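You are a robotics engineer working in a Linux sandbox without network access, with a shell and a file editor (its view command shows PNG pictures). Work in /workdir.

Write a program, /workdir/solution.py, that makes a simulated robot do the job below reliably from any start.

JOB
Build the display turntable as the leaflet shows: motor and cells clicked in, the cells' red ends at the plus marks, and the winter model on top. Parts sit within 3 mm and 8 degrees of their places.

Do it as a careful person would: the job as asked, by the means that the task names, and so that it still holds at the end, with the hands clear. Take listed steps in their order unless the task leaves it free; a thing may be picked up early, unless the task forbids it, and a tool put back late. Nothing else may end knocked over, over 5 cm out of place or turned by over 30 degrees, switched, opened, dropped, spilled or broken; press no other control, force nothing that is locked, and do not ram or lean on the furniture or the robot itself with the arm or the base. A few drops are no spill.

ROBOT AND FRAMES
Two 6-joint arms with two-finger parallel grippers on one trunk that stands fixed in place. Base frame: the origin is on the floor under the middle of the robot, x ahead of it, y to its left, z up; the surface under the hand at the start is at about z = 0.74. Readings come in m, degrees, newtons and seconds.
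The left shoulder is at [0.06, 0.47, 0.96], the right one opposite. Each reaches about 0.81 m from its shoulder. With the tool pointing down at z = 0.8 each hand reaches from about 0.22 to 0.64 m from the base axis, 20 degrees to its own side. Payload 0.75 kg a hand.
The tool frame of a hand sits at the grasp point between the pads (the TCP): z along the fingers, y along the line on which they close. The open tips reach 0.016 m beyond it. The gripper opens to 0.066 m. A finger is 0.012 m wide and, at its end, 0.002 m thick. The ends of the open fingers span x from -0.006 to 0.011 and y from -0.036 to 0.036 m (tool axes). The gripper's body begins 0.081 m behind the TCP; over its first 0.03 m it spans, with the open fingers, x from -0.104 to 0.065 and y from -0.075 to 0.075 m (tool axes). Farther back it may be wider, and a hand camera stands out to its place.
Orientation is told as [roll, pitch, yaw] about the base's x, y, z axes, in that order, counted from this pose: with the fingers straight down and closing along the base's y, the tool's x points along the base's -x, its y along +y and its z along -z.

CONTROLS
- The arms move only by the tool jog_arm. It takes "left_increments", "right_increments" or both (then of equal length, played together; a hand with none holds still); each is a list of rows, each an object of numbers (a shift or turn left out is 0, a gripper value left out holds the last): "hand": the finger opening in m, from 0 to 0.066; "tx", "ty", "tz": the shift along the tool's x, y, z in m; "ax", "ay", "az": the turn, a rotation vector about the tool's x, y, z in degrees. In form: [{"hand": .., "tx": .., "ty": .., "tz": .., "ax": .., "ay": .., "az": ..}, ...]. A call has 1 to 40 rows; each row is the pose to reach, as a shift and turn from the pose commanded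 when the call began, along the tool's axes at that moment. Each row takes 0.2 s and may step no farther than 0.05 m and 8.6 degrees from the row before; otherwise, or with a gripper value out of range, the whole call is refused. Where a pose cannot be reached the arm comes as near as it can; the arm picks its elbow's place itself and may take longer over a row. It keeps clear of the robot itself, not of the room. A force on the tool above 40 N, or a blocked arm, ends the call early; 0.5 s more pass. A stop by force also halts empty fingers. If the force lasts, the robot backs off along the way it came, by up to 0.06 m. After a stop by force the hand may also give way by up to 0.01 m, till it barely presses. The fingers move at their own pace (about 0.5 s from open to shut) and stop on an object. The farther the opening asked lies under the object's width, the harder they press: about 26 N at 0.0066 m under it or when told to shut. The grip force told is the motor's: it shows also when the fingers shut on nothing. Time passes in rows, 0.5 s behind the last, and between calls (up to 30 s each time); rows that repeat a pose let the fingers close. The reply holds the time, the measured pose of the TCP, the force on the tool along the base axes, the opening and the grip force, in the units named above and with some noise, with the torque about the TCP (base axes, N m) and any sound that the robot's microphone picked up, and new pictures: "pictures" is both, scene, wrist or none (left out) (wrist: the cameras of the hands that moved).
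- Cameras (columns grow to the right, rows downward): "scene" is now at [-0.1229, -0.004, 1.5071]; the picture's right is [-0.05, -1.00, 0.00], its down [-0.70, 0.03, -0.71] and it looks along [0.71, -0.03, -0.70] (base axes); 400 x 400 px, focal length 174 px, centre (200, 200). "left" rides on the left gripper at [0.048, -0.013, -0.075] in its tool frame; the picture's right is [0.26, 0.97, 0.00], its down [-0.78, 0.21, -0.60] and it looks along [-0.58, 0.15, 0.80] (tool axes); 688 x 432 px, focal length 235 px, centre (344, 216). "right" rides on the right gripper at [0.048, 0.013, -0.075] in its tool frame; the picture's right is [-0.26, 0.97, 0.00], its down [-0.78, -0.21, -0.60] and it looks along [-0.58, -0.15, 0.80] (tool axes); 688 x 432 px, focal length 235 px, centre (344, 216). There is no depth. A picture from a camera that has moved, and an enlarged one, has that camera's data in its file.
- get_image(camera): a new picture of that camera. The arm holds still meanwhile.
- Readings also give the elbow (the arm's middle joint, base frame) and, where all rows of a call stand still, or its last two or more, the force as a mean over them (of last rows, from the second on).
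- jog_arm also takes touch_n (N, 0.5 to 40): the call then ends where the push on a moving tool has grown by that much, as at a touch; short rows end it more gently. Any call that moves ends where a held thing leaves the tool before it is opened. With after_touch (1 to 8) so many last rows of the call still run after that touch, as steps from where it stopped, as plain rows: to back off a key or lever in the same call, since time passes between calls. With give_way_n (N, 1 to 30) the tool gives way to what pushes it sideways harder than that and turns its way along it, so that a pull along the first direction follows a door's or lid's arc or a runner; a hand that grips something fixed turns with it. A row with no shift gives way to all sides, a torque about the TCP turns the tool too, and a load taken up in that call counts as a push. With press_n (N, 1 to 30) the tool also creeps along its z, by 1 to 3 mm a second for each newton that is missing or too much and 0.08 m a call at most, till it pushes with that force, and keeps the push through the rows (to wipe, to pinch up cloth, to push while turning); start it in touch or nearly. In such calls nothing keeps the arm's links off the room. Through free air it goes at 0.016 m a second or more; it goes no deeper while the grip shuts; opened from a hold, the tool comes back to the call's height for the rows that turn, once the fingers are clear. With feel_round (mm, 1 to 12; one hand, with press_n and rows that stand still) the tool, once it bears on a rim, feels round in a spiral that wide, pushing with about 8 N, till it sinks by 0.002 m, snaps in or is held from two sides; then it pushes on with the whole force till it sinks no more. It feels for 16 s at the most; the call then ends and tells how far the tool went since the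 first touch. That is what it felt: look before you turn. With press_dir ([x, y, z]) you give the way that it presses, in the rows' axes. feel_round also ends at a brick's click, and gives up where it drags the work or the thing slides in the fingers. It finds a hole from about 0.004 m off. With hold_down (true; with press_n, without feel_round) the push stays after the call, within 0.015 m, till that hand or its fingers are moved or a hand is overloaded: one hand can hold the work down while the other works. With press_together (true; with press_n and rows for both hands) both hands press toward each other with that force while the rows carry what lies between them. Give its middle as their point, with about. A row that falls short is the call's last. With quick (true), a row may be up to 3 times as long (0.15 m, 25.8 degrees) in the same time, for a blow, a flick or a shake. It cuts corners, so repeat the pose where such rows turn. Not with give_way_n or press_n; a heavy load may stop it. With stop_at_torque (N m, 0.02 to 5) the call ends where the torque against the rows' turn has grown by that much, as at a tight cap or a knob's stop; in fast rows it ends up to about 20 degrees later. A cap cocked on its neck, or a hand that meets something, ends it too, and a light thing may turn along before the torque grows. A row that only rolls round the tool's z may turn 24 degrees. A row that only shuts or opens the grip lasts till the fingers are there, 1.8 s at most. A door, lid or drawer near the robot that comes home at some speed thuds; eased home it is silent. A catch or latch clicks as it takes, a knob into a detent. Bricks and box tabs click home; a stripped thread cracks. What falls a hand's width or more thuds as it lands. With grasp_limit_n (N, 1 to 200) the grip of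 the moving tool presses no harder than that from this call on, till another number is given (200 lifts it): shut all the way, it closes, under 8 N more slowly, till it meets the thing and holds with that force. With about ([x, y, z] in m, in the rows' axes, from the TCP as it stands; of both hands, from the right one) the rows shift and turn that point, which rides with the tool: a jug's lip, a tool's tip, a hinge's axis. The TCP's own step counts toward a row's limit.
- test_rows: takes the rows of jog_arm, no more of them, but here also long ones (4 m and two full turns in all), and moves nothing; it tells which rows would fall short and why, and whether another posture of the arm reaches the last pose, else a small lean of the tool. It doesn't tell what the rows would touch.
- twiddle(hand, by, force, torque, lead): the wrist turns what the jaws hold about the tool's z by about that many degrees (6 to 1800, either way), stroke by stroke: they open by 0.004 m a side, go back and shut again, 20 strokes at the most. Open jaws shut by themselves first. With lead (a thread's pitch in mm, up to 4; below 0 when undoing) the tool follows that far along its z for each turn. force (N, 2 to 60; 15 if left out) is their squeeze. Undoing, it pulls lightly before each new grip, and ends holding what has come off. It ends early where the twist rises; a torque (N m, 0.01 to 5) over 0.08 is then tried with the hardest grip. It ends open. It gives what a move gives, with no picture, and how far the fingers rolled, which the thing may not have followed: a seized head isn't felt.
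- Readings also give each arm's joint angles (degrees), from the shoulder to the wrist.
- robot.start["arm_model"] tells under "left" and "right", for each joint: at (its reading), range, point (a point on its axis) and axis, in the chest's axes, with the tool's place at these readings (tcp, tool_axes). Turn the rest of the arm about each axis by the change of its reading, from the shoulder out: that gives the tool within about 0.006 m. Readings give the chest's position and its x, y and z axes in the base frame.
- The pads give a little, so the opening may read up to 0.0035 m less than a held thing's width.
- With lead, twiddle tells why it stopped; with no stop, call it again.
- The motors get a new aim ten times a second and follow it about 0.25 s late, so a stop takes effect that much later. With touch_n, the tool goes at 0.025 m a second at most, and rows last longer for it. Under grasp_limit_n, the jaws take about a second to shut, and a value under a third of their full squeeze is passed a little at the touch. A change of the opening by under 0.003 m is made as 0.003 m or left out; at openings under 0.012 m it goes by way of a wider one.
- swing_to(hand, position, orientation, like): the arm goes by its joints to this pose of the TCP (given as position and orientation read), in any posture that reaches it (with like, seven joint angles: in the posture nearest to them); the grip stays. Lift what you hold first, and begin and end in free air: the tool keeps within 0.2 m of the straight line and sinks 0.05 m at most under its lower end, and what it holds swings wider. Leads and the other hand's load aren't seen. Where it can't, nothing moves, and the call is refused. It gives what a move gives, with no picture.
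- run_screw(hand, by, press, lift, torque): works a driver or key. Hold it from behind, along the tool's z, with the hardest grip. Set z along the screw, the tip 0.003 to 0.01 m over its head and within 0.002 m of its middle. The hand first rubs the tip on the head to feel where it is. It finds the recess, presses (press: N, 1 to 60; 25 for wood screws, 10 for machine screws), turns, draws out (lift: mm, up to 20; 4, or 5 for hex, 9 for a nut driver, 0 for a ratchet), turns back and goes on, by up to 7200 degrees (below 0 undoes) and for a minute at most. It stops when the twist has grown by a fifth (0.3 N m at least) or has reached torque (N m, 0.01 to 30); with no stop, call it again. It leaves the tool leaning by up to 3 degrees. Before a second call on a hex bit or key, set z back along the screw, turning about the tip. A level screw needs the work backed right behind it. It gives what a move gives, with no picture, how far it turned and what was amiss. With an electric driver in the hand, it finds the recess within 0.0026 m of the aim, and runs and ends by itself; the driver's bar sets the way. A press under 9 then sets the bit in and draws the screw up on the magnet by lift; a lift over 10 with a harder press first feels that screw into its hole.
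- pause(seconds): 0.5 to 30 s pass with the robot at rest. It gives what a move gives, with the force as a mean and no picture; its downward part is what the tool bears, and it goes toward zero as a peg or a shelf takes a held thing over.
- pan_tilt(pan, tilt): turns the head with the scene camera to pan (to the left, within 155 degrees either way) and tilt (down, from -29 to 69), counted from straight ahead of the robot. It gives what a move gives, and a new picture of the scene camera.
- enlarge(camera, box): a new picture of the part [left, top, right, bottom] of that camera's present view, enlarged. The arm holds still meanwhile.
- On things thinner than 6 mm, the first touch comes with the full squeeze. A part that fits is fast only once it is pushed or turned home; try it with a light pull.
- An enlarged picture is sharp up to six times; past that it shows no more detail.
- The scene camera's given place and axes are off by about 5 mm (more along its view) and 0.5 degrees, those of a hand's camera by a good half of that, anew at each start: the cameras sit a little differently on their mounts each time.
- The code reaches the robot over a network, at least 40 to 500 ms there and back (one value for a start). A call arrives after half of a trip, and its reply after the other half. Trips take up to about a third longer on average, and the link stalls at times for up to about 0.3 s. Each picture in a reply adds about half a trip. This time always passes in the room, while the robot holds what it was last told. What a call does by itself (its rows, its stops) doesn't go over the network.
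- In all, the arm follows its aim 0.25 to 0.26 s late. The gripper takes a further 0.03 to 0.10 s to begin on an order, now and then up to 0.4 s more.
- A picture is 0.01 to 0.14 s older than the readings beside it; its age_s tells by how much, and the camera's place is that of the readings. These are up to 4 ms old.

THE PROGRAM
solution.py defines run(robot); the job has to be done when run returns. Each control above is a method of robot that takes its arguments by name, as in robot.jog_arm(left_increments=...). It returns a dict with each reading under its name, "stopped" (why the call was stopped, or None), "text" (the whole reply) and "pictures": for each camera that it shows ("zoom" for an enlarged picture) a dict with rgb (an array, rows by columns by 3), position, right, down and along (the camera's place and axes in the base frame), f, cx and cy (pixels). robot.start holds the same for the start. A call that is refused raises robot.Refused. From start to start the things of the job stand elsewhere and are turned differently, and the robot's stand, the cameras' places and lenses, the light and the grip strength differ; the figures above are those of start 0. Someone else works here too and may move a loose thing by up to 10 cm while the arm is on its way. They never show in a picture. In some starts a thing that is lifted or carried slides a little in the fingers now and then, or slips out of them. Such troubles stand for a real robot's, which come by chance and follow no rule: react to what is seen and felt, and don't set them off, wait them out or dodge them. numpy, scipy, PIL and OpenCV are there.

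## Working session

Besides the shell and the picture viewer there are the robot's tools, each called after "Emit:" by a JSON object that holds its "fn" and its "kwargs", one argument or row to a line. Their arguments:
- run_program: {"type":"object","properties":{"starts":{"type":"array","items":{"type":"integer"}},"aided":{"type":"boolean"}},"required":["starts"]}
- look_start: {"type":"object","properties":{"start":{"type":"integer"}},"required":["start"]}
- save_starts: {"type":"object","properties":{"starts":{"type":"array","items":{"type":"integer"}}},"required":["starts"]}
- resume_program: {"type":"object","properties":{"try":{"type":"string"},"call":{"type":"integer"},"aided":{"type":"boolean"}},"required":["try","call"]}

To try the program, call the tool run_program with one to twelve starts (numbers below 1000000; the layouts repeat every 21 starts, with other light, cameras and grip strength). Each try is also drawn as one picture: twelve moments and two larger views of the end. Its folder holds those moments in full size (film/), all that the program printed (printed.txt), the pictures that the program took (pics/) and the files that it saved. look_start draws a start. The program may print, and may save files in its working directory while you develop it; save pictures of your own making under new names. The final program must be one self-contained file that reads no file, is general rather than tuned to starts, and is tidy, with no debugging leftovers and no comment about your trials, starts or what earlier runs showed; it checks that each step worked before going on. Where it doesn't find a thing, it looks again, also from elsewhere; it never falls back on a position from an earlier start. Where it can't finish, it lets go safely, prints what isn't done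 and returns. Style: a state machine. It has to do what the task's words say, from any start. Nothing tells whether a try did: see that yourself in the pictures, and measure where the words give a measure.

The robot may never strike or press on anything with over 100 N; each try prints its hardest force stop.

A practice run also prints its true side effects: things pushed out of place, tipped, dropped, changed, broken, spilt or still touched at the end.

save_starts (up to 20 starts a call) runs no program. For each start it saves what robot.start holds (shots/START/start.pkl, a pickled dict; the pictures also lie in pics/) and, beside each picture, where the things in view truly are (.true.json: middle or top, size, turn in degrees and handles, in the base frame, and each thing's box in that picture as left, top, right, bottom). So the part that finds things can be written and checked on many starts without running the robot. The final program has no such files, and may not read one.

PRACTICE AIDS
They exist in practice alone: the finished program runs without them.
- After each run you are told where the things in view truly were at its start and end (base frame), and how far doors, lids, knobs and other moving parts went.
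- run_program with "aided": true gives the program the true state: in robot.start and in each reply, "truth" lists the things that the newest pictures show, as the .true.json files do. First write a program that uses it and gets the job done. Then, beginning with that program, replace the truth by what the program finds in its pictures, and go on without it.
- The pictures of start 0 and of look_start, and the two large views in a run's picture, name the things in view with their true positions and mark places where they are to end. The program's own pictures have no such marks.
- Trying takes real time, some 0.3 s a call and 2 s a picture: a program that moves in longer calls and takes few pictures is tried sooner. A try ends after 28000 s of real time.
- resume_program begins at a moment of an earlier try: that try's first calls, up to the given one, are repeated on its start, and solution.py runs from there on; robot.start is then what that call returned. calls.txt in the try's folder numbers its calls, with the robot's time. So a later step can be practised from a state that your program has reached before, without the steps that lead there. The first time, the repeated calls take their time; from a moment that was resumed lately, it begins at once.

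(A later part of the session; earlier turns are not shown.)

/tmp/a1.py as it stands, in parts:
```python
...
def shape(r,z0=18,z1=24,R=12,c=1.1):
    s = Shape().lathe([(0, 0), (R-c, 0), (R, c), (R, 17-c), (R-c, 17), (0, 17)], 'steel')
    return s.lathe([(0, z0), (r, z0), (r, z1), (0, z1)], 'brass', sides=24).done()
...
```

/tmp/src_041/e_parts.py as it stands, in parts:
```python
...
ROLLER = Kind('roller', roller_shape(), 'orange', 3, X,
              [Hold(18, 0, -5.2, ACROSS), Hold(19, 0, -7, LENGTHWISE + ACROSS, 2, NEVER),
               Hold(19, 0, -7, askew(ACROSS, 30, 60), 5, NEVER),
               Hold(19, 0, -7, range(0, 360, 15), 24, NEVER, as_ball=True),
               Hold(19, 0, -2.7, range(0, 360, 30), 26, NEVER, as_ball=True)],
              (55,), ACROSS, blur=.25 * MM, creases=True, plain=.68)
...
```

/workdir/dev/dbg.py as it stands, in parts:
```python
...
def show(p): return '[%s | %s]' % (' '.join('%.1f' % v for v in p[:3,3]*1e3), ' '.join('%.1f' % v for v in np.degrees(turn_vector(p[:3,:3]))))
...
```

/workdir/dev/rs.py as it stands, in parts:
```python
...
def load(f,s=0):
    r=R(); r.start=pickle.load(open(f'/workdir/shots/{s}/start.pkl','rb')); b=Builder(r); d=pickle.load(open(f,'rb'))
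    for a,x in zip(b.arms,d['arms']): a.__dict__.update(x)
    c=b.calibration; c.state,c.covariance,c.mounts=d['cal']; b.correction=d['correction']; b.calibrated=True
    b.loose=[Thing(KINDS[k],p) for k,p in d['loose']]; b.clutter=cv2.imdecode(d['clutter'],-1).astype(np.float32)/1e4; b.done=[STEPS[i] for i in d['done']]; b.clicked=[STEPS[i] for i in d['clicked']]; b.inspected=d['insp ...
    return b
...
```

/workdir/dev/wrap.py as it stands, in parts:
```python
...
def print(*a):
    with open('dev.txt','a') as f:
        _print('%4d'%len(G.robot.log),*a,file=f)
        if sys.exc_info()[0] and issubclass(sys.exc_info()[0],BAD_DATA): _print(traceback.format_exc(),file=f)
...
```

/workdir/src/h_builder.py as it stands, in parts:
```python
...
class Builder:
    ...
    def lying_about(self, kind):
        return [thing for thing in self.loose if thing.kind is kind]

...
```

```bash
cd /workdir; grep -v "base right\|base left\|sits roller" runs/045_start638/dev.txt | cut -c1-190 | sed -n 14,44p; ls runs/045_start638/*looseroller.jpg
```

```text
  71 examine: the roller cannot be taken where it lies
  71 RECOVER t=845/146
  71 SURVEY t=845/146
  80     platter 1.00 model 0.84
  80 SEARCH t=857/162
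  98 EXAMINE t=912/208
 100     loose roller 0.61 0.69 0.52 0.61 0.65 0.65 mm[0.94 -0.55 -1.40] deg[26.6 -49.5 -39.6] z 7.8 tilt 0
 100 examine: the roller cannot be taken where it lies
 100 RECOVER t=922/219
 100 SURVEY t=922/219
 109     platter 1.00 model 0.84
 109 SEARCH t=934/236
 127 EXAMINE t=989/282
 129     loose roller 0.63 0.66 0.63 0.61 0.65 0.77 0.43 0.51 0.63 0.78 0.76 0.91 mm[1.99 -1.14 -0.00] deg[-0.0 -0.0 88.2] z 9.2 tilt 55
 129 examine: the roller cannot be taken where it lies
 129 RECOVER t=998/294
 129 SURVEY t=998/294
 138     platter 1.00 model 0.86
 138 SEARCH t=1011/310
 156 EXAMINE t=1066/356
 158     loose roller 0.43 0.57 0.62 0.37 0.48 0.65 0.76 0.77 0.92 mm[2.04 -0.64 0.18] deg[-52.1 -21.0 38.0] z 9.2 tilt 55
 158 examine: the roller cannot be taken where it lies
 158 RECOVER t=1076/368
 158 SURVEY t=1076/368
 167     platter 1.00 model 0.86
 167 SEARCH t=1088/383
 185 EXAMINE t=1143/427
 187     loose roller 0.49 0.50 0.64 0.62 0.67 0.66 0.74 0.74 0.91 mm[1.38 0.99 -3.55] deg[-43.8 -28.5 59.0] z 5.5 tilt 50
 187 examine: the roller cannot be taken where it lies
 187 RECOVER t=1153/439
 187 SURVEY t=1153/439
runs/045_start638/o002_42_looseroller.jpg
runs/045_start638/o008_71_looseroller.jpg
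runs/045_start638/o014_100_looseroller.jpg
runs/045_start638/o020_129_looseroller.jpg
runs/045_start638/o026_158_looseroller.jpg
runs/045_start638/o032_187_looseroller.jpg
runs/045_start638/o034_198_looseroller.jpg
runs/045_start638/o040_227_looseroller.jpg
runs/045_start638/o046_256_looseroller.jpg
runs/045_start638/o052_285_looseroller.jpg
```

View /workdir/runs/045_start638/o026_158_looseroller.jpg

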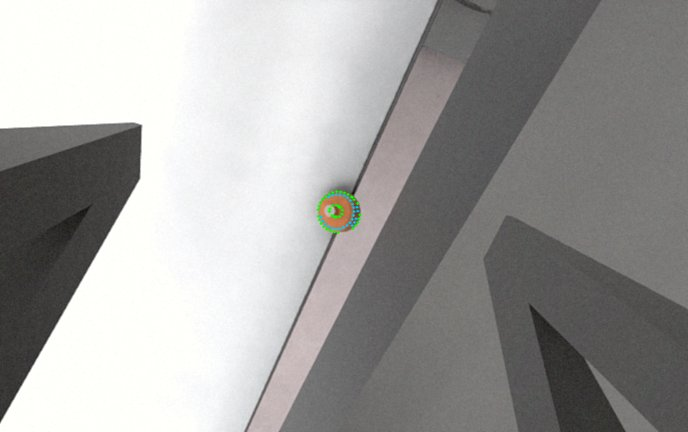

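```bash
cd /workdir; cat > /tmp/t3.py <<'EOF'
exec(open('/workdir/dev/rs.py').read())
b=load('/workdir/runs/045_start638/state156.pkl')
t=b.lying_about(ROLLER)[0]; print(show(t.pose)); print(show(b.base), b.correction)
L=pickle.load(open('/workdir/runs/045_start638/log.pkl','rb'))
for i in range(150,160):
    for x in L[i][2].get('truth') or []:
        if 'roller' in x['name'] or 'base' in x['name']: print(i,x['name'],x['centre'],x['yaw'],x['tilt'])
EOF
python3 /tmp/t3.py
```

```text
[182.4 219.0 748.9 | 0.0 0.0 -88.7]
[325.4 18.5 747.9 | 0.0 0.0 164.1] [-0.01  0.01 -0.  ]
150 turntable base [0.333, 0.018, 0.768] 164.0 0
150 orange roller [0.402, 0.034, 0.775] 14.0 9
150 orange roller [0.191, 0.216, 0.749] -23.0 130
150 orange roller [0.312, -0.053, 0.775] -106.0 27
151 turntable base [0.333, 0.018, 0.768] 164.0 0
151 orange roller [0.402, 0.034, 0.775] 14.0 9
151 orange roller [0.191, 0.216, 0.749] -23.0 130
151 orange roller [0.312, -0.053, 0.775] -106.0 27
152 turntable base [0.333, 0.018, 0.768] 164.0 0
152 orange roller [0.402, 0.034, 0.775] 14.0 9
152 orange roller [0.191, 0.216, 0.749] -23.0 130
152 orange roller [0.312, -0.053, 0.775] -106.0 27
153 turntable base [0.333, 0.018, 0.768] 164.0 0
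153 orange roller [0.402, 0.034, 0.775] 14.0 9
153 orange roller [0.191, 0.216, 0.749] -23.0 130
153 orange roller [0.312, -0.053, 0.775] -106.0 27
154 turntable base [0.333, 0.018, 0.768] 164.0 0
154 orange roller [0.402, 0.034, 0.775] 14.0 9
154 orange roller [0.191, 0.216, 0.749] -23.0 130
154 orange roller [0.312, -0.053, 0.775] -106.0 27
155 turntable base [0.333, 0.018, 0.768] 164.0 0
155 orange roller [0.402, 0.034, 0.775] 14.0 9
155 orange roller [0.191, 0.216, 0.749] -23.0 130
155 orange roller [0.312, -0.053, 0.775] -106.0 27
156 turntable base [0.333, 0.018, 0.768] 164.0 0
156 orange roller [0.402, 0.034, 0.775] 14.0 9
156 orange roller [0.191, 0.216, 0.749] -23.0 130
156 orange roller [0.312, -0.053, 0.775] -106.0 27
157 turntable base [0.333, 0.018, 0.768] 164.0 0
157 orange roller [0.402, 0.034, 0.775] 14.0 9
157 orange roller [0.191, 0.216, 0.749] -23.0 130
157 orange roller [0.312, -0.053, 0.775] -106.0 27
158 turntable base [0.333, 0.018, 0.768] 164.0 0
158 orange roller [0.402, 0.034, 0.775] 14.0 9
158 orange roller [0.191, 0.216, 0.749] -23.0 130
158 orange roller [0.312, -0.053, 0.775] -106.0 27
159 turntable base [0.333, 0.018, 0.768] 164.0 0
159 orange roller [0.402, 0.034, 0.775] 14.0 9
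159 orange roller [0.191, 0.216, 0.749] -23.0 130
159 orange roller [0.312, -0.053, 0.775] -106.0 27
```

```bash
cd /workdir; cp -r src /tmp/src_046; cat dev/final.py; python3 dev/final.py; wc solution.py; python3 -m pyflakes solution.py 2>&1 | head; awk 'length>120' solution.py | head; cat src/c_vision2.py | head -95
```

```text
import glob
text='\n\n\n'.join(open(f).read().strip('\n') for f in sorted(glob.glob('/workdir/src/*.py')))+'\n'
open('/workdir/solution.py','w').write(text)
  2266  13530 111528 solution.py
python3.13: No module named pyflakes


# The winter model seen from above, dark (0) to light (9), in 2 mm squares; the gun points to the left.
MODEL_LOOK = """
....620112567643546554323444334566666545566655544
.546641133467752445555322344444677778758788868877
.655454333346651124233210111332455677758678869999
.665555455554210010000000000000111333446545656777
5666777776763100112333444445443222234457744556665
6654556776641111125778877788877543333456743445566
4445556776512320157778777778878877545788854434666
2356667776423212576677788878888888656778864434666
4566666665431125777777788878888888655678854445666
4566554454320167887778788888888888644457853456667
4555432343211278888888877788888888644457854456678
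5555333343245578888888888888888888543357833456678
6777777777667678888888888888888888643258843456666
6665653565455578888888888888888888654578853445566
5677742255233378888788777788888888656688854444567
5777763235322368886678788878888888646778854455677
5677774346323346887878788888888888645789954555567
5577777776212544787888889888888888657889855545567
5555688887522554578888888889988888667899955555677
5666788888645766567888988899998877778899844544556
5546787888755546656677777778887767788999622443345
.434664466533321332222333222334455566654222333445
.634666556666654554343442432345788889635454459999
.665643346787666677773344877776889999549865469999
....656667777667789886566898887898998459998779999
"""


class Camouflage:
    """Finds the winter model, whose outline hardly shows against the table, by its markings."""
    COARSE, FINE = (2.2, 4.5), (1, 5)

    def __init__(self, shape):
        digits = np.array([list(row) for row in MODEL_LOOK.split()])
        grey = np.where(digits == '.', '5', digits).astype(np.float32)
        x, y = np.meshgrid(np.arange(-24, 25, 2) * MM, np.arange(-48, 49, 2) * MM, indexing='ij')
        tops, above = heights([(shape, np.eye(4))], 0., np.array([-.03, .06]), (60, 120))
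        z = sample(tops, above.project(np.dstack([x, y, 0 * x])))
        self.shape, known = shape, (digits != '.') & (z > .02)
        self.points = np.dstack([x, y, z])[known]
        self.patterns = {band: self.band(grey, band, 1 / (2 * MM))[known] for band in (self.COARSE, self.FINE)}

    @staticmethod
    def band(grey, band, scale):
        fine, coarse = (cv2.GaussianBlur(grey, (0, 0), size * MM * scale) for size in band)
        return fine - coarse

    def matcher(self, backdrop, pose, band):
        """A function that tells for poses near this one, each shifted in many ways, how well the markings agree."""
        view = backdrop.view
        image = self.band(np.log(view.image.mean(2) + 20), band, view.scale(pose[:3, 3] + Z * .04))
        hidden = (backdrop.paint == PAINT['hidden']).astype(np.float32)
        seen = carry(inverse(view.pose) @ pose, self.points)
        nearness = sample(backdrop.including(self.shape, pose).nearness, view.pixels(seen)[None])[0]
        some = nearness * (seen[:, 2] - 4 * MM) < 1 if band is self.FINE else np.s_[::3]
        points, pattern = self.points[some], self.patterns[band][some]

        def agreement(pose, shifts=np.zeros((1, 3))):
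            if len(points) <= 100:
                return np.zeros(len(shifts))
            pixels = view.project(carry(pose, points) + shifts[:, None])
            values = sample(image, pixels) * view.inside(pixels) * (1 - sample(hidden, pixels))
            used = (values != 0).mean(1)
            power = ((values ** 2).sum(1) + 1e-2) * (pattern @ pattern) * np.maximum(used, .8)
            return values @ pattern / np.sqrt(power)

        return agreement

    def search(self, backdrop, poses, radius):
        steps = np.arange(-radius, radius + MM, 3 * MM)
        shifts = np.array([(x, y, 0) for x in steps for y in steps])
        agreement = self.matcher(backdrop, poses[0], self.COARSE)
        scores = np.array([agreement(pose, shifts) for pose in poses])
        return [shifted(poses[index], shifts[scores[index].argmax()]) for index in np.argsort(-scores.max(1))[:4]]

    def fit(self, backdrop, pose, deviation):
        agreement, step = self.matcher(backdrop, pose, self.FINE), np.minimum(deviation, spread(2, 1.5))

        def cost(change):
            return .004 * ((change * step / deviation) ** 2).sum() - agreement(nudged(pose, change * step))[0]

        options = dict(initial_simplex=np.r_[np.zeros((1, 6)), np.eye(6)], xatol=.05, fatol=1e-3)
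        best = optimize.minimize(cost, np.zeros(6), method='Nelder-Mead', options=options)
        pose = nudged(pose, best.x * step)
        return Sighting(pose, 1.3 * agreement(pose)[0], len(self.points))
```

```bash
cd /workdir; (python3 dev/dry2.py 1 2 3 4 5 6 & python3 dev/dry2.py 7 8 9 10 11 12 & python3 dev/dry2.py 13 14 15 16 17 18 & python3 dev/dry2.py 19 20 21 22 23 24 & wait) 2>&1 | cut -c1-260
```

```text
7 ok 9s 15
19 ok 12s 19
1 ok 18s 19
13 ok 20s 18
20 ok 12s 15
2 ok 9s 12
8 ok 23s 18
14 ok 17s 19
21 ok 19s 21
15 ok 11s 15
22 ok 7s 11
16 ok 17s 19
3 ok 40s 21
17 ok 8s 15
23 ok 27s 20
9 ok 48s 24
4 ok 21s 19
10 ok 8s 12
24 ok 12s 17
18 STUCK [('roller', [0.791, 0.318, 0.749], 'r=0.747', 'tilt 0')] 24s larR>(0.26 -0.10) motL>(0.33 0.20) basR>(0.33 0.04) celL celL [moved motor 0.37 0.23] motL larR larR smaL rolL rolL [moved roller 0.79 0.32]
5 ok 13s 17
6 ok 6s 20
11 ok 21s 20
12 ok 6s 18
```

Emit:
{"fn": "run_program", "kwargs": {
  "starts": [700,701,702,703,704,705,706,707,708,709,710,711]
}}

```text
start 700: the program ran to its end; ended at 888 s after 494 calls; force stops 0; side effects: none; picture: runs/046_start700/film.png
truly, at the start (base frame, m): turntable base middle [0.375, -0.073, 0.768], turned 96.0 degrees; small gear middle [0.512, -0.105, 0.746], turned -170.0 degrees; large gear middle [0.659, 0.179, 0.746], turned 0.0 degrees; orange roller middle [0.544, -0.047, 0.749], turned 174.0 degrees; orange roller middle [0.434, 0.162, 0.749], turned -68.0 degrees; turntable platter middle [0.59, -0.264, 0.758], turned -178.0 degrees; mounted winter model middle [0.567, -0.473, 0.766], turned 3.0 degrees; small motor middle [0.58, 0.157, 0.752], turned -82.0 degrees; green cell middle [0.398, 0.402, 0.747], turned -147.0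 degrees; green cell middle [0.443, 0.277, 0.747], turned -105.0 degrees; cell rest middle [0.511, 0.291, 0.745], turned -76.0 degrees; roller rest middle [0.606, 0.285, 0.744], turned -90.0 degrees
truly, at the end (base frame, m): turntable base middle [0.335, 0.028, 0.768], turned 113.0 degrees; small gear middle [0.317, -0.016, 0.772], turned -146.0 degrees; large gear middle [0.334, 0.027, 0.772], turned 67.0 degrees; orange roller middle [0.343, 0.1, 0.775], turned -97.0 degrees; orange roller middle [0.392, -0.016, 0.775], turned -37.0 degrees; turntable platter middle [0.334, 0.028, 0.784], turned -141.0 degrees; mounted winter model middle [0.349, 0.034, 0.813], turned 112.0 degrees; small motor middle [0.326, -0.038, 0.76], turned -118.0 degrees; green cell middle [0.362, 0.04, 0.757], turned 113.0 degrees; green cell middle [0.389, 0.051, 0.757], turned 113.0 degrees; model tool chest middle [0.221, 0.69, 0.748], turned -80.0 degrees; turret shell middle [0.306, 0.708, 0.752], turned -84.0 degrees; cell rest middle [0.511, 0.291, 0.745], turned -76.0 degrees

start 701: the program ran to its end; ended at 805 s after 528 calls; force stops 0; side effects: none; picture: runs/046_start701/film.png
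truly, at the start (base frame, m): turntable base middle [0.545, -0.035, 0.768], turned -174.0 degrees; small gear middle [0.463, 0.206, 0.746], turned -141.0 degrees; large gear middle [0.63, 0.136, 0.746], turned 149.0 degrees; orange roller middle [0.733, 0.31, 0.749], turned -149.0 degrees; orange roller middle [0.529, 0.1, 0.749], turned 165.0 degrees; orange roller middle [0.657, 0.412, 0.749], turned 57.0 degrees; turntable platter middle [0.528, -0.269, 0.758], turned -16.0 degrees; mounted winter model middle [0.593, -0.45, 0.766], turned 76.0 degrees; small motor middle [0.472, 0.109, 0.752], turned 1.0 degrees; green cell middle [0.599, 0.431, 0.747], turned -131.0 degrees; green cell middle [0.396, 0.232, 0.747], turned -31.0 degrees; cell rest middle [0.546, 0.285, 0.745], turned -90.0 degrees
truly, at the end (base frame, m): turntable base middle [0.337, 0.039, 0.768], turned 156.0 degrees; small gear middle [0.353, -0.006, 0.772], turned -164.0 degrees; large gear middle [0.336, 0.038, 0.772], turned -131.0 degrees; orange roller middle [0.294, 0.096, 0.775], turned -54.0 degrees; orange roller middle [0.307, -0.028, 0.775], turned 66.0 degrees; orange roller middle [0.408, 0.045, 0.775], turned 6.0 degrees; turntable platter middle [0.336, 0.038, 0.784], turned 20.0 degrees; mounted winter model middle [0.343, 0.052, 0.813], turned 156.0 degrees; small motor middle [0.375, -0.016, 0.76], turned -23.0 degrees; green cell middle [0.348, 0.065, 0.757], turned 156.0 degrees; green cell middle [0.36, 0.093, 0.757], turned 156.0 degrees; model fuel can middle [0.341, 0.62, 0.751], turned -75.0 degrees; model tool chest middle [0.271, 0.69, 0.748], turned -80.0 degrees; turret shell middle [0.356, 0.708, 0.752], turned -84.0 degrees; model aerial middle [0.516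, 0.63, 0.776], turned -90.0 degrees

start 702: the program ran to its end; ended at 992 s after 722 calls; force stops 0; side effects: none; picture: runs/046_start702/film.png
truly, at the start (base frame, m): turntable base middle [0.574, -0.04, 0.768], turned -91.0 degrees; small gear middle [0.411, -0.062, 0.746], turned -25.0 degrees; large gear middle [0.658, 0.12, 0.746], turned -146.0 degrees; orange roller middle [0.544, 0.127, 0.749], turned 27.0 degrees; orange roller middle [0.478, 0.165, 0.749], turned -165.0 degrees; orange roller middle [0.443, 0.051, 0.749], turned 84.0 degrees; turntable platter middle [0.566, -0.266, 0.758], turned -168.0 degrees; mounted winter model middle [0.422, -0.463, 0.766], turned -26.0 degrees; small motor middle [0.332, 0.001, 0.752], turned 61.0 degrees; green cell middle [0.456, 0.211, 0.747], turned 5.0 degrees; green cell middle [0.336, 0.064, 0.747], turned -30.0 degrees; cell rest middle [0.496, 0.285, 0.745], turned -90.0 degrees; roller rest middle [0.606, 0.285, 0.744], turned -90.0 degrees
truly, at the end (base frame, m): turntable base middle [0.336, 0.04, 0.768], turned -53.0 degrees; large gear middle [0.337, 0.041, 0.772], turned 42.0 degrees; orange roller middle [0.345, -0.03, 0.775], turned 97.0 degrees; turntable platter middle [0.337, 0.042, 0.784], turned -131.0 degrees; mounted winter model middle [0.325, 0.033, 0.813], turned -53.0 degrees; green cell middle [0.312, 0.023, 0.757], turned -53.0 degrees; green cell middle [0.288, 0.005, 0.757], turned -53.0 degrees; model tool chest middle [0.221, 0.69, 0.748], turned -80.0 degrees; turret shell middle [0.306, 0.708, 0.752], turned -84.0 degrees; cell rest middle [0.496, 0.285, 0.745], turned -90.0 degrees
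carry: the right arm did not arrive: stopped in row 9 (right hand): the held thing left the tool; the commanded pose is now the measured one

start 703: the program ran to its end; ended at 775 s after 504 calls; force stops 0; side effects: none; picture: runs/046_start703/film.png
truly, at the start (base frame, m): turntable base middle [0.567, -0.014, 0.768], turned -88.0 degrees; small gear middle [0.522, 0.137, 0.746], turned 101.0 degrees; large gear middle [0.286, -0.008, 0.746], turned 134.0 degrees; orange roller middle [0.58, 0.186, 0.749], turned 85.0 degrees; orange roller middle [0.387, 0.168, 0.749], turned -142.0 degrees; turntable platter middle [0.573, -0.261, 0.758], turned 1.0 degrees; mounted winter model middle [0.402, -0.394, 0.766], turned 146.0 degrees; small motor middle [0.315, 0.095, 0.752], turned -140.0 degrees; green cell middle [0.533, 0.353, 0.747], turned -64.0 degrees; green cell middle [0.32, 0.185, 0.747], turned -103.0 degrees; cell rest middle [0.496, 0.285, 0.745], turned -90.0 degrees; roller rest middle [0.606, 0.285, 0.744], turned -90.0 degrees; turntable leaflet middle [0.797, -0.075, 0.873], turned -92.0 degrees
truly, at the end (base frame, m): turntable base middle [0.339, 0.041, 0.768], turned -153.0 degrees; small gear middle [0.384, 0.025, 0.772], turned 83.0 degrees; large gear middle [0.339, 0.04, 0.772], turned -80.0 degrees; orange roller middle [0.268, 0.043, 0.775], turned 177.0 degrees; orange roller middle [0.379, 0.099, 0.775], turned 57.0 degrees; orange roller middle [0.373, -0.025, 0.775], turned -63.0 degrees; turntable platter middle [0.339, 0.04, 0.784], turned 43.0 degrees; mounted winter model middle [0.333, 0.054, 0.813], turned -153.0 degrees; small motor middle [0.405, 0.036, 0.76], turned -84.0 degrees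; green cell middle [0.312, 0.093, 0.757], turned -153.0 degrees; green cell middle [0.326, 0.066, 0.758], turned -153.0 degrees; model tool chest middle [0.221, 0.69, 0.748], turned -80.0 degrees; turret shell middle [0.306, 0.708, 0.752], turned -84.0 degrees; cell rest middle [0.496, 0.285, 0.745], turned -90.0 degrees; model gun middle [0.388, 0.787, 0.746], turned -87.0 degrees

start 704: the program ran to its end; ended at 757 s after 552 calls; force stops 0; side effects: none; picture: runs/046_start704/film.png
truly, at the start (base frame, m): turntable base middle [0.388, -0.035, 0.768], turned -178.0 degrees; small gear middle [0.565, 0.391, 0.746], turned -43.0 degrees; large gear middle [0.603, 0.113, 0.746], turned -93.0 degrees; orange roller middle [0.724, 0.268, 0.749], turned -85.0 degrees; turntable platter middle [0.481, -0.272, 0.758], turned 8.0 degrees; mounted winter model middle [0.532, -0.466, 0.766], turned 38.0 degrees; small motor middle [0.493, 0.179, 0.752], turned -148.0 degrees; green cell middle [0.412, 0.345, 0.747], turned -144.0 degrees; green cell middle [0.347, 0.184, 0.747], turned -21.0 degrees; cell rest middle [0.496, 0.285, 0.745], turned -90.0 degrees; roller rest middle [0.606, 0.285, 0.744], turned -90.0 degrees
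truly, at the end (base frame, m): turntable base middle [0.329, 0.037, 0.768], turned -179.0 degrees; small gear middle [0.363, 0.003, 0.772], turned -57.0 degrees; large gear middle [0.329, 0.036, 0.772], turned -77.0 degrees; orange roller middle [0.39, 0.074, 0.775], turned 32.0 degrees; orange roller middle [0.331, -0.036, 0.775], turned 91.0 degrees; orange roller middle [0.266, 0.07, 0.775], turned 152.0 degrees; turntable platter middle [0.329, 0.036, 0.784], turned 174.0 degrees; mounted winter model middle [0.329, 0.052, 0.813], turned -179.0 degrees; small motor middle [0.387, 0.004, 0.76], turned -131.0 degrees; green cell middle [0.327, 0.096, 0.757], turned -179.0 degrees; green cell middle [0.328, 0.066, 0.757], turned -178.0 degrees; model tool chest middle [0.221, 0.69, 0.748], turned -80.0 degrees; turret shell middle [0.306, 0.708, 0.752], turned -84.0 degrees; cell rest middle [0.496, 0.285, 0.745], turned -90.0 degrees; model gun middle [0.388, 0.787, 0.746], turned -87.0 degrees

start 705: the program ran to its end; ended at 810 s after 583 calls; force stops 0; side effects: none; picture: runs/046_start705/film.png
truly, at the start (base frame, m): turntable base middle [0.384, -0.024, 0.768], turned -129.0 degrees; small gear middle [0.56, -0.015, 0.746], turned 26.0 degrees; large gear middle [0.749, 0.395, 0.746], turned -27.0 degrees; orange roller middle [0.565, 0.037, 0.749], turned -135.0 degrees; orange roller middle [0.629, 0.45, 0.749], turned 99.0 degrees; turntable platter middle [0.518, -0.267, 0.758], turned -88.0 degrees; mounted winter model middle [0.532, -0.442, 0.766], turned -60.0 degrees; small motor middle [0.409, 0.145, 0.752], turned 22.0 degrees; green cell middle [0.583, 0.175, 0.747], turned 57.0 degrees; green cell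 middle [0.53, 0.159, 0.747], turned 120.0 degrees; cell rest middle [0.496, 0.285, 0.745], turned -90.0 degrees; roller rest middle [0.606, 0.285, 0.744], turned -90.0 degrees; model aerial middle [0.466, 0.63, 0.776], turned -90.0 degrees; model fuel can middle [0.291, 0.62, 0.751], turned -75.0 degrees; turret shell middle [0.306, 0.708, 0.752], turned -84.0 degrees
truly, at the end (base frame, m): turntable base middle [0.328, 0.038, 0.768], turned -129.0 degrees; small gear middle [0.375, 0.042, 0.772], turned 97.0 degrees; large gear middle [0.329, 0.037, 0.772], turned 22.0 degrees; orange roller middle [0.261, 0.011, 0.775], turned 21.0 degrees; orange roller middle [0.385, -0.008, 0.775], turned -39.0 degrees; orange roller middle [0.339, 0.108, 0.775], turned 81.0 degrees; turntable platter middle [0.329, 0.038, 0.784], turned -53.0 degrees; mounted winter model middle [0.317, 0.048, 0.813], turned -130.0 degrees; small motor middle [0.39, 0.061, 0.76], turned 87.0 degrees; green cell middle [0.282, 0.075, 0.757], turned -129.0 degrees; green cell middle [0.305, 0.056, 0.757], turned -129.0 degrees; model tool chest middle [0.221, 0.69, 0.748], turned -80.0 degrees; turret shell middle [0.306, 0.708, 0.752], turned -84.0 degrees; cell rest middle [0.496, 0.285, 0.745], turned -90.0 degrees; model gun middle [0.388, 0.787, 0.746], turned -87.0 degrees
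carry: the right arm did not arrive: stopped in row 4 (right hand): the held thing left the tool; the commanded pose is now the measured one

start 706: the program ran to its end; ended at 843 s after 636 calls; force stops 0; side effects: none; picture: runs/046_start706/film.png
truly, at the start (base frame, m): turntable base middle [0.518, -0.046, 0.768], turned -174.0 degrees; small gear middle [0.706, 0.359, 0.746], turned -45.0 degrees; large gear middle [0.369, 0.223, 0.746], turned -136.0 degrees; orange roller middle [0.653, -0.056, 0.749], turned 29.0 degrees; orange roller middle [0.457, 0.177, 0.749], turned 144.0 degrees; orange roller middle [0.321, 0.006, 0.749], turned 12.0 degrees; turntable platter middle [0.585, -0.264, 0.758], turned -85.0 degrees; mounted winter model middle [0.56, -0.461, 0.766], turned 179.0 degrees; small motor middle [0.451, 0.111, 0.752], turned -3.0 degrees; green cell middle [0.557, 0.231, 0.747], turned -36.0 degrees; green cell middle [0.587, 0.14, 0.747], turned 124.0 degrees; cell rest middle [0.496, 0.285, 0.745], turned -90.0 degrees
truly, at the end (base frame, m): turntable base middle [0.336, 0.024, 0.768], turned 165.0 degrees; small gear middle [0.36, -0.019, 0.772], turned -178.0 degrees; large gear middle [0.336, 0.022, 0.772], turned -165.0 degrees; orange roller middle [0.406, 0.042, 0.775], turned 15.0 degrees; turntable platter middle [0.336, 0.023, 0.784], turned -55.0 degrees; mounted winter model middle [0.341, 0.038, 0.813], turned 164.0 degrees; small motor middle [0.383, -0.024, 0.76], turned -2.0 degrees; green cell middle [0.344, 0.051, 0.757], turned 166.0 degrees; green cell middle [0.351, 0.08, 0.757], turned 165.0 degrees; model fuel can middle [0.291, 0.62, 0.751], turned -75.0 degrees; model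 tool chest middle [0.221, 0.69, 0.748], turned -80.0 degrees; turret shell middle [0.306, 0.708, 0.752], turned -84.0 degrees; cell rest middle [0.496, 0.285, 0.745], turned -90.0 degrees; model gun middle [0.388, 0.787, 0.746], turned -87.0 degrees

start 707: the program ran to its end; ended at 854 s after 582 calls; force stops 0; side effects: none; picture: runs/046_start707/film.png
truly, at the start (base frame, m): turntable base middle [0.579, -0.025, 0.768], turned 178.0 degrees; small gear middle [0.363, 0.205, 0.746], turned -149.0 degrees; large gear middle [0.443, 0.132, 0.746], turned -148.0 degrees; orange roller middle [0.592, 0.108, 0.749], turned -19.0 degrees; orange roller middle [0.451, -0.066, 0.749], turned 131.0 degrees; orange roller middle [0.731, 0.292, 0.749], turned 130.0 degrees; turntable platter middle [0.482, -0.276, 0.758], turned -176.0 degrees; mounted winter model middle [0.706, -0.356, 0.766], turned -12.0 degrees; small motor middle [0.545, 0.171, 0.752], turned -85.0 degrees; green cell middle [0.362, 0.316, 0.747], turned 8.0 degrees; green cell middle [0.554, 0.262, 0.747], turned 86.0 degrees; cell rest middle [0.496, 0.285, 0.745], turned -90.0 degrees; roller rest middle [0.606, 0.285, 0.744], turned -90.0 degrees
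truly, at the end (base frame, m): turntable base middle [0.335, 0.039, 0.768], turned 160.0 degrees; small gear middle [0.354, -0.005, 0.772], turned -170.0 degrees; large gear middle [0.334, 0.038, 0.772], turned -153.0 degrees; orange roller middle [0.405, 0.049, 0.775], turned 9.0 degrees; orange roller middle [0.309, -0.029, 0.775], turned 69.0 degrees; orange roller middle [0.288, 0.093, 0.775], turned 129.0 degrees; turntable platter middle [0.335, 0.038, 0.784], turned 177.0 degrees; mounted winter model middle [0.34, 0.053, 0.813], turned 159.0 degrees; small motor middle [0.376, -0.013, 0.76], turned -91.0 degrees; green cell middle [0.355, 0.094, 0.757], turned 159.0 degrees; green cell middle [0.345, 0.066, 0.757], turned 160.0 degrees; model tool chest middle [0.221, 0.69, 0.748], turned -80.0 degrees; turret shell middle [0.306, 0.708, 0.752], turned -84.0 degrees; model aerial middle [0.466, 0.63, 0.776], turned -90.0 degrees; cell rest middle [0.496, 0.285, 0.745], turned -90.0 degrees; model gun middle [0.388, 0.787, 0.746], turned -87.0 degrees
set_down: the right arm did not arrive: stopped in row 5 (right hand): the held thing left the tool; the commanded pose is now the measured one
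set_down: the model is not in the fingers
set_down: the model is not in the fingers
set_down: the model is not in the fingers

start 708: the program ran to its end; ended at 1015 s after 628 calls; force stops 0; side effects: none; picture: runs/046_start708/film.png
truly, at the start (base frame, m): turntable base middle [0.569, -0.038, 0.768], turned 168.0 degrees; small gear middle [0.416, 0.152, 0.746], turned 9.0 degrees; large gear middle [0.512, 0.156, 0.746], turned 150.0 degrees; orange roller middle [0.389, 0.212, 0.749], turned -114.0 degrees; orange roller middle [0.426, -0.082, 0.749], turned 15.0 degrees; orange roller middle [0.582, 0.166, 0.749], turned 142.0 degrees; turntable platter middle [0.421, -0.261, 0.758], turned -91.0 degrees; mounted winter model middle [0.586, -0.502, 0.766], turned 179.0 degrees; small motor middle [0.394, 0.089, 0.752], turned -82.0 degrees; green cell middle [0.685, 0.288, 0.747], turned 155.0 degrees; green cell middle [0.679, 0.194, 0.747], turned -178.0 degrees; cell rest middle [0.496, 0.285, 0.745], turned -90.0 degrees; roller rest middle [0.606, 0.285, 0.744], turned -90.0 degrees
truly, at the end (base frame, m): turntable base middle [0.336, 0.042, 0.768], turned 124.0 degrees; large gear middle [0.335, 0.041, 0.772], turned 123.0 degrees; orange roller middle [0.33, 0.112, 0.775], turned -87.0 degrees; turntable platter middle [0.335, 0.041, 0.784], turned 18.0 degrees; mounted winter model middle [0.348, 0.05, 0.813], turned 123.0 degrees; green cell middle [0.36, 0.058, 0.757], turned 125.0 degrees; green cell middle [0.385, 0.074, 0.757], turned 124.0 degrees; model fuel can middle [0.291, 0.62, 0.751], turned -75.0 degrees; model fuel can middle [0.221, 0.62, 0.751], turned -105.0 degrees; model tool chest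 middle [0.221, 0.69, 0.748], turned -80.0 degrees; turret shell middle [0.306, 0.708, 0.752], turned -84.0 degrees; model aerial middle [0.466, 0.63, 0.776], turned -90.0 degrees; cell rest middle [0.496, 0.285, 0.745], turned -90.0 degrees
drag: the base is not where it was

start 709: the program ran to its end; ended at 801 s after 552 calls; force stops 0; side effects: none; picture: runs/046_start709/film.png
truly, at the start (base frame, m): turntable base middle [0.576, -0.02, 0.768], turned 94.0 degrees; small gear middle [0.438, 0.123, 0.746], turned 70.0 degrees; large gear middle [0.568, 0.171, 0.746], turned 8.0 degrees; orange roller middle [0.561, 0.238, 0.749], turned 82.0 degrees; orange roller middle [0.452, 0.4, 0.749], turned -88.0 degrees; orange roller middle [0.724, 0.353, 0.749], turned -90.0 degrees; turntable platter middle [0.48, -0.295, 0.758], turned -140.0 degrees; mounted winter model middle [0.436, -0.512, 0.766], turned -144.0 degrees; small motor middle [0.38, 0.063, 0.752], turned -4.0 degrees; green cell middle [0.556, 0.329, 0.747], turned 43.0 degrees; green cell middle [0.387, 0.219, 0.747], turned -36.0 degrees; cell rest middle [0.496, 0.285, 0.745], turned -90.0 degrees; roller rest middle [0.606, 0.285, 0.744], turned -90.0 degrees
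truly, at the end (base frame, m): turntable base middle [0.339, 0.038, 0.768], turned 44.0 degrees; large gear middle [0.338, 0.039, 0.772], turned -7.0 degrees; orange roller middle [0.409, 0.056, 0.775], turned 14.0 degrees; turntable platter middle [0.338, 0.039, 0.784], turned -157.0 degrees; mounted winter model middle [0.348, 0.029, 0.813], turned 43.0 degrees; green cell middle [0.359, 0.017, 0.757], turned 43.0 degrees; green cell middle [0.379, -0.004, 0.757], turned 43.0 degrees; model tool chest middle [0.221, 0.69, 0.748], turned -80.0 degrees; turret shell middle [0.306, 0.708, 0.752], turned -84.0 degrees; cell rest middle [0.496, 0.285, 0.745], turned -90.0 degrees; model gun middle [0.388, 0.787, 0.746], turned -87.0 degrees

start 710: the program ran to its end; ended at 940 s after 603 calls; force stops 0; side effects: none; picture: runs/046_start710/film.png
truly, at the start (base frame, m): turntable base middle [0.543, -0.027, 0.768], turned -90.0 degrees; small gear middle [0.383, 0.367, 0.746], turned 32.0 degrees; large gear middle [0.639, 0.417, 0.746], turned -23.0 degrees; orange roller middle [0.581, 0.122, 0.749], turned -175.0 degrees; orange roller middle [0.46, 0.117, 0.749], turned 102.0 degrees; turntable platter middle [0.365, -0.271, 0.758], turned -63.0 degrees; mounted winter model middle [0.576, -0.24, 0.766], turned -174.0 degrees; small motor middle [0.499, 0.165, 0.752], turned -170.0 degrees; green cell middle [0.551, 0.373, 0.747], turned 95.0 degrees; green cell middle [0.408, 0.182, 0.747], turned 111.0 degrees; cell rest middle [0.496, 0.285, 0.745], turned -90.0 degrees; roller rest middle [0.606, 0.285, 0.744], turned -90.0 degrees
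truly, at the end (base frame, m): turntable base middle [0.331, 0.021, 0.768], turned -107.0 degrees; large gear middle [0.332, 0.021, 0.772], turned 14.0 degrees; orange roller middle [0.28, -0.028, 0.775], turned 43.0 degrees; turntable platter middle [0.333, 0.021, 0.784], turned -35.0 degrees; mounted winter model middle [0.318, 0.026, 0.813], turned -108.0 degrees; green cell middle [0.304, 0.03, 0.757], turned -107.0 degrees; green cell middle [0.275, 0.039, 0.757], turned -108.0 degrees; model fuel can middle [0.221, 0.62, 0.751], turned -105.0 degrees; model tool chest middle [0.221, 0.69, 0.748], turned -80.0 degrees; turret shell middle [0.306, 0.708, 0.752], turned -84.0 degrees; cell rest middle [0.496, 0.285, 0.745], turned -90.0 degrees; model gun middle [0.388, 0.787, 0.746], turned -87.0 degrees
seat: the large gear does not go into its seat

start 711: the program ran to its end; ended at 744 s after 523 calls; force stops 0; side effects: none; picture: runs/046_start711/film.png
truly, at the start (base frame, m): turntable base middle [0.556, 0.002, 0.768], turned -83.0 degrees; small gear middle [0.423, 0.355, 0.746], turned 169.0 degrees; large gear middle [0.298, 0.001, 0.746], turned 151.0 degrees; orange roller middle [0.698, 0.324, 0.749], turned -171.0 degrees; orange roller middle [0.562, 0.131, 0.749], turned 10.0 degrees; turntable platter middle [0.522, -0.225, 0.758], turned 5.0 degrees; mounted winter model middle [0.543, -0.466, 0.766], turned -148.0 degrees; small motor middle [0.332, 0.143, 0.752], turned 134.0 degrees; green cell middle [0.412, 0.287, 0.747], turned 64.0 degrees; green cell middle [0.587, 0.296, 0.751], turned 0.0 degrees; cell rest middle [0.496, 0.285, 0.745], turned -90.0 degrees; roller rest middle [0.623, 0.32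, 0.744], turned -89.0 degrees; model aerial middle [0.466, 0.63, 0.776], turned -90.0 degrees; model fuel can middle [0.291, 0.62, 0.751], turned -75.0 degrees
truly, at the end (base frame, m): turntable base middle [0.343, 0.041, 0.768], turned -123.0 degrees; large gear middle [0.345, 0.04, 0.772], turned 164.0 degrees; orange roller middle [0.281, 0.008, 0.775], turned 27.0 degrees; turntable platter middle [0.345, 0.041, 0.784], turned 33.0 degrees; mounted winter model middle [0.333, 0.05, 0.813], turned -123.0 degrees; green cell middle [0.319, 0.057, 0.757], turned -123.0 degrees; green cell middle [0.294, 0.073, 0.757], turned -123.0 degrees; model tool chest middle [0.221, 0.69, 0.748], turned -80.0 degrees; turret shell middle [0.306, 0.708, 0.752], turned -84.0 degrees; cell rest middle [0.496, 0.285, 0.745], turned -90.0 degrees; model gun middle [0.388, 0.787, 0.746], turned -87.0 degrees
```

```bash
cd /workdir; cat dev/insp.py; python3 dev/insp.py 046 702 706 708 709 710 711
```

```text
import sys,glob,cv2,numpy as np,os
ims=[]
for s in sys.argv[2:]:
    fs=sorted(glob.glob('/workdir/runs/%s_start%s/pics/*.png'%(sys.argv[1],s)),key=lambda f:int(os.path.basename(f).split('_')[0]))
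    i=max(i for i in range(len(fs)-5) if fs[i].endswith('right.png') and all(f.endswith('zoom.png') for f in fs[i+1:i+6]))
    j=next((j for j in range(i+1,i+8) if fs[j].endswith('right.png')),i)
    for f in (fs[i],fs[j]):
        im=cv2.imread(f)[20:400,150:540]; im=(255*(im/255.)**.7).astype(np.uint8)
        cv2.putText(im,s+' '+os.path.basename(f),(4,14),0,.5,(255,0,0),1); ims.append(im)
while len(ims)%4: ims.append(ims[0]*0)
cv2.imwrite('/tmp/m.png',np.vstack([np.hstack(ims[k:k+4]) for k in range(0,len(ims),4)]))
```

View /tmp/m.png

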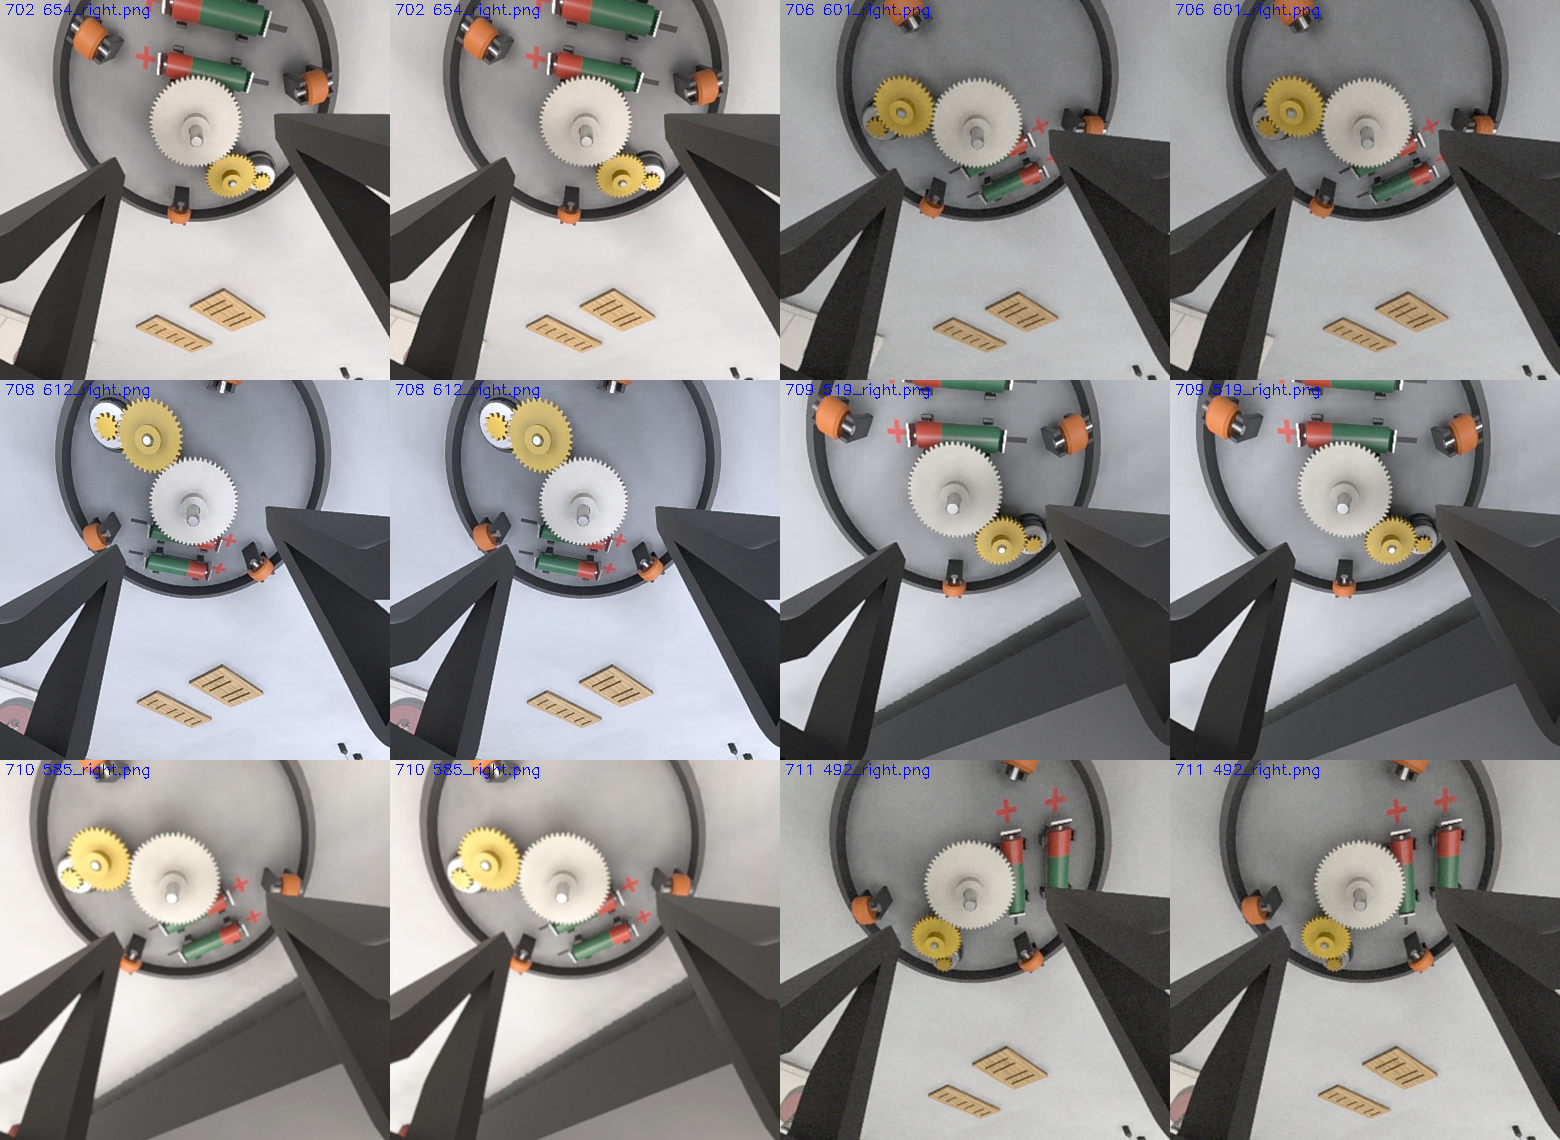

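```bash
cd /workdir; for s in 702 705 707; do echo == $s; ls runs/046_start$s/pics/*scene.png | xargs -n1 basename | tr '\n' ' '; echo; grep -n "pause\|pan_tilt" runs/046_start$s/calls.txt | cut -c1-60 | tr '\n' ';'; echo; done; grep -B3 "left the tool" runs/0[23]*/dev.txt runs/041*/dev.txt | grep -v "^--" | cut -c1-150 | grep -i "held \|CARRY\|SET_DOWN\|left the" | head -40
```

```text
== 702
000_scene.png 006_scene.png 051_scene.png 682_scene.png 
5:5 9.9 s pan_tilt;40:40 96.3 s pan_tilt;626:626 872.8 s pause;633:633 882.6 s pan_tilt;
== 705
000_scene.png 006_scene.png 545_scene.png 
5:5 8.8 s pan_tilt;494:494 700.8 s pause;500:500 709.8 s pan_tilt;
== 707
000_scene.png 006_scene.png 587_scene.png 
5:5 9.6 s pan_tilt;519:519 768.2 s pause;526:526 777.7 s pause;528:528 780.4 s pause;530:530 783.3 s pause;539:539 797.1 s pan_tilt;
runs/024_start105/dev.txt: 141 drag: the left arm did not arrive: stopped in row 17 (left hand): the held thing left the tool; the commanded pose is n
runs/024_start112/dev.txt-  93 CARRY t=244/225
runs/024_start112/dev.txt:  96 carry: the left arm did not arrive: stopped in row 5 (left hand): the held thing left the tool; the commanded pose is n
runs/024_start216/dev.txt- 495 CARRY t=803/829
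runs/024_start216/dev.txt: 496 carry: the right arm did not arrive: stopped in row 8 (right hand): the held thing left the tool; the commanded pose is
runs/025_start303/dev.txt- 773 CARRY t=1183/1563
runs/025_start303/dev.txt: 775 carry: the right arm did not arrive: stopped in row 7 (right hand): the held thing left the tool; the commanded pose is
runs/025_start304/dev.txt-  60 set_down: test drop
runs/025_start304/dev.txt-  61 SET_DOWN t=131/146
runs/025_start304/dev.txt:  62 set_down: the right arm did not arrive: stopped in row 3 (right hand): the held thing left the tool; the commanded pose
runs/026_start301/dev.txt: 148 seat: the left arm did not arrive: stopped in row 4 (left hand): the held thing left the tool; the commanded pose is no
runs/033_start404/dev.txt- 498 CARRY t=851/787
runs/033_start404/dev.txt: 499 carry: the right arm did not arrive: stopped in row 5 (right hand): the held thing left the tool; the commanded pose is
runs/035_start504/dev.txt: 132 drag: the left arm did not arrive: stopped in row 23 (left hand): the held thing left the tool; the commanded pose is n
runs/041_start631/dev.txt: 501 grasp: the left arm did not arrive: stopped in row 2 (left hand): the held thing left the tool; the commanded pose is n
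runs/041_start633/dev.txt- 308 CARRY t=520/495
runs/041_start633/dev.txt: 310 carry: the left arm did not arrive: stopped in row 6 (left hand): the held thing left the tool; the commanded pose is n
runs/041_start633/dev.txt: 509 seat: the left arm did not arrive: stopped in row 1 (left hand): the held thing left the tool; the commanded pose is no
```

```bash
cd /workdir; python3 - <<'EOF'
import cv2,glob,numpy as np,os
ims=[]
for s,n in (('702',682),('705',545),('707',587)):
    fs=sorted(glob.glob('runs/046_start%s/pics/*.png'%s),key=lambda f:int(os.path.basename(f).split('_')[0]))
    k=[i for i,f in enumerate(fs) if os.path.basename(f)=='%03d_scene.png'%n][0]
    a=cv2.imread(fs[k]); a=cv2.resize(a[130:300,90:340],None,fx=2.2,fy=2.2,interpolation=cv2.INTER_CUBIC); 
    b=cv2.imread(fs[k+10]); b=cv2.resize(b,(int(b.shape[1]*a.shape[0]/b.shape[0]),a.shape[0])); b=cv2.resize(b,(595,a.shape[0]))
    cv2.putText(a,s,(4,14),0,.5,(255,0,0),1); cv2.putText(b,os.path.basename(fs[k+10]),(4,14),0,.5,(255,0,0),1); ims.append(np.hstack([a,b]))
cv2.imwrite('/tmp/m.png',np.vstack(ims))
EOF
for r in 024_start216:496 025_start303:775 033_start404:499; do f=runs/${r%:*}/dev.txt; awk -v n=${r#*:} '$1>n-25 && $1<n+25' $f | grep "FETCH\|loose\|left the\|platter [01]" | cut -c1-140; echo; done
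```

```text
 480 FETCH t=778/811 platter right seat cost 1.5 pitch 0 [394.9 -271.4 741.2 | 0.2 0.3 -0.0]
 482     loose platter 0.83 1.00 0.99 mm[5.13 -2.11 0.69] deg[-0.2 -0.4 -0.0] z 0.2 tilt 0
 485     loose platter 0.54 0.99 0.99 mm[-0.09 -0.31 0.02] deg[-0.0 0.0 -0.0] z 0.2 tilt 0
 496 carry: the right arm did not arrive: stopped in row 8 (right hand): the held thing left the tool; the commanded pose is now the measure
 511     platter 0.99 model 0.77
 511 FETCH t=815/858 platter right seat cost 1.5 pitch -8 [402.8 -257.6 741.7 | 0.2 0.3 -0.0]
 513     loose platter 0.57 0.96 0.96 mm[7.43 -0.40 0.05] deg[-0.1 -0.3 -0.0] z 0.1 tilt 0
 516     loose platter 0.35 0.94 0.94 mm[-1.05 -2.68 0.11] deg[-0.1 -0.1 -0.0] z 0.2 tilt 0

 760 FETCH t=1164/1543 platter right seat cost 1.0 pitch -8 [563.5 -268.3 741.2 | 0.0 -0.0 0.0]
 762     loose platter 0.76 1.00 1.00 mm[-3.51 -2.63 -0.14] deg[-0.0 0.1 0.0] z -0.1 tilt 0
 765     loose platter 0.67 1.00 0.99 mm[-0.34 0.48 -0.01] deg[-0.0 0.0 0.0] z -0.1 tilt 0
 775 carry: the right arm did not arrive: stopped in row 7 (right hand): the held thing left the tool; the commanded pose is now the measure
 790     platter 1.00 model 0.95
 790 FETCH t=1197/1606 platter right seat cost 1.0 pitch -8 [501.4 -153.7 741.2 | 0.0 0.0 0.0]
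 792     loose platter 0.94 1.00 1.00 mm[-2.02 -1.90 -0.17] deg[-0.1 0.0 0.0] z -0.2 tilt 0
 794     loose platter 0.98 0.99 0.99 mm[0.15 0.34 -0.13] deg[0.0 0.0 -0.0] z -0.3 tilt 0

 487 FETCH t=830/774 platter right seat cost 1.0 pitch -8 [545.8 -257.7 740.4 | 0.2 0.3 -0.0]
 489     loose platter 1.00 1.00 1.00 mm[0.49 -1.81 -0.34] deg[-0.2 -0.4 -0.0] z -0.3 tilt 0
 491     loose platter 1.00 1.00 1.00 mm[0.01 0.13 0.02] deg[0.0 -0.0 0.0] z -0.3 tilt 0
 499 carry: the right arm did not arrive: stopped in row 5 (right hand): the held thing left the tool; the commanded pose is now the measure
 514     platter 0.99 model 0.94
```

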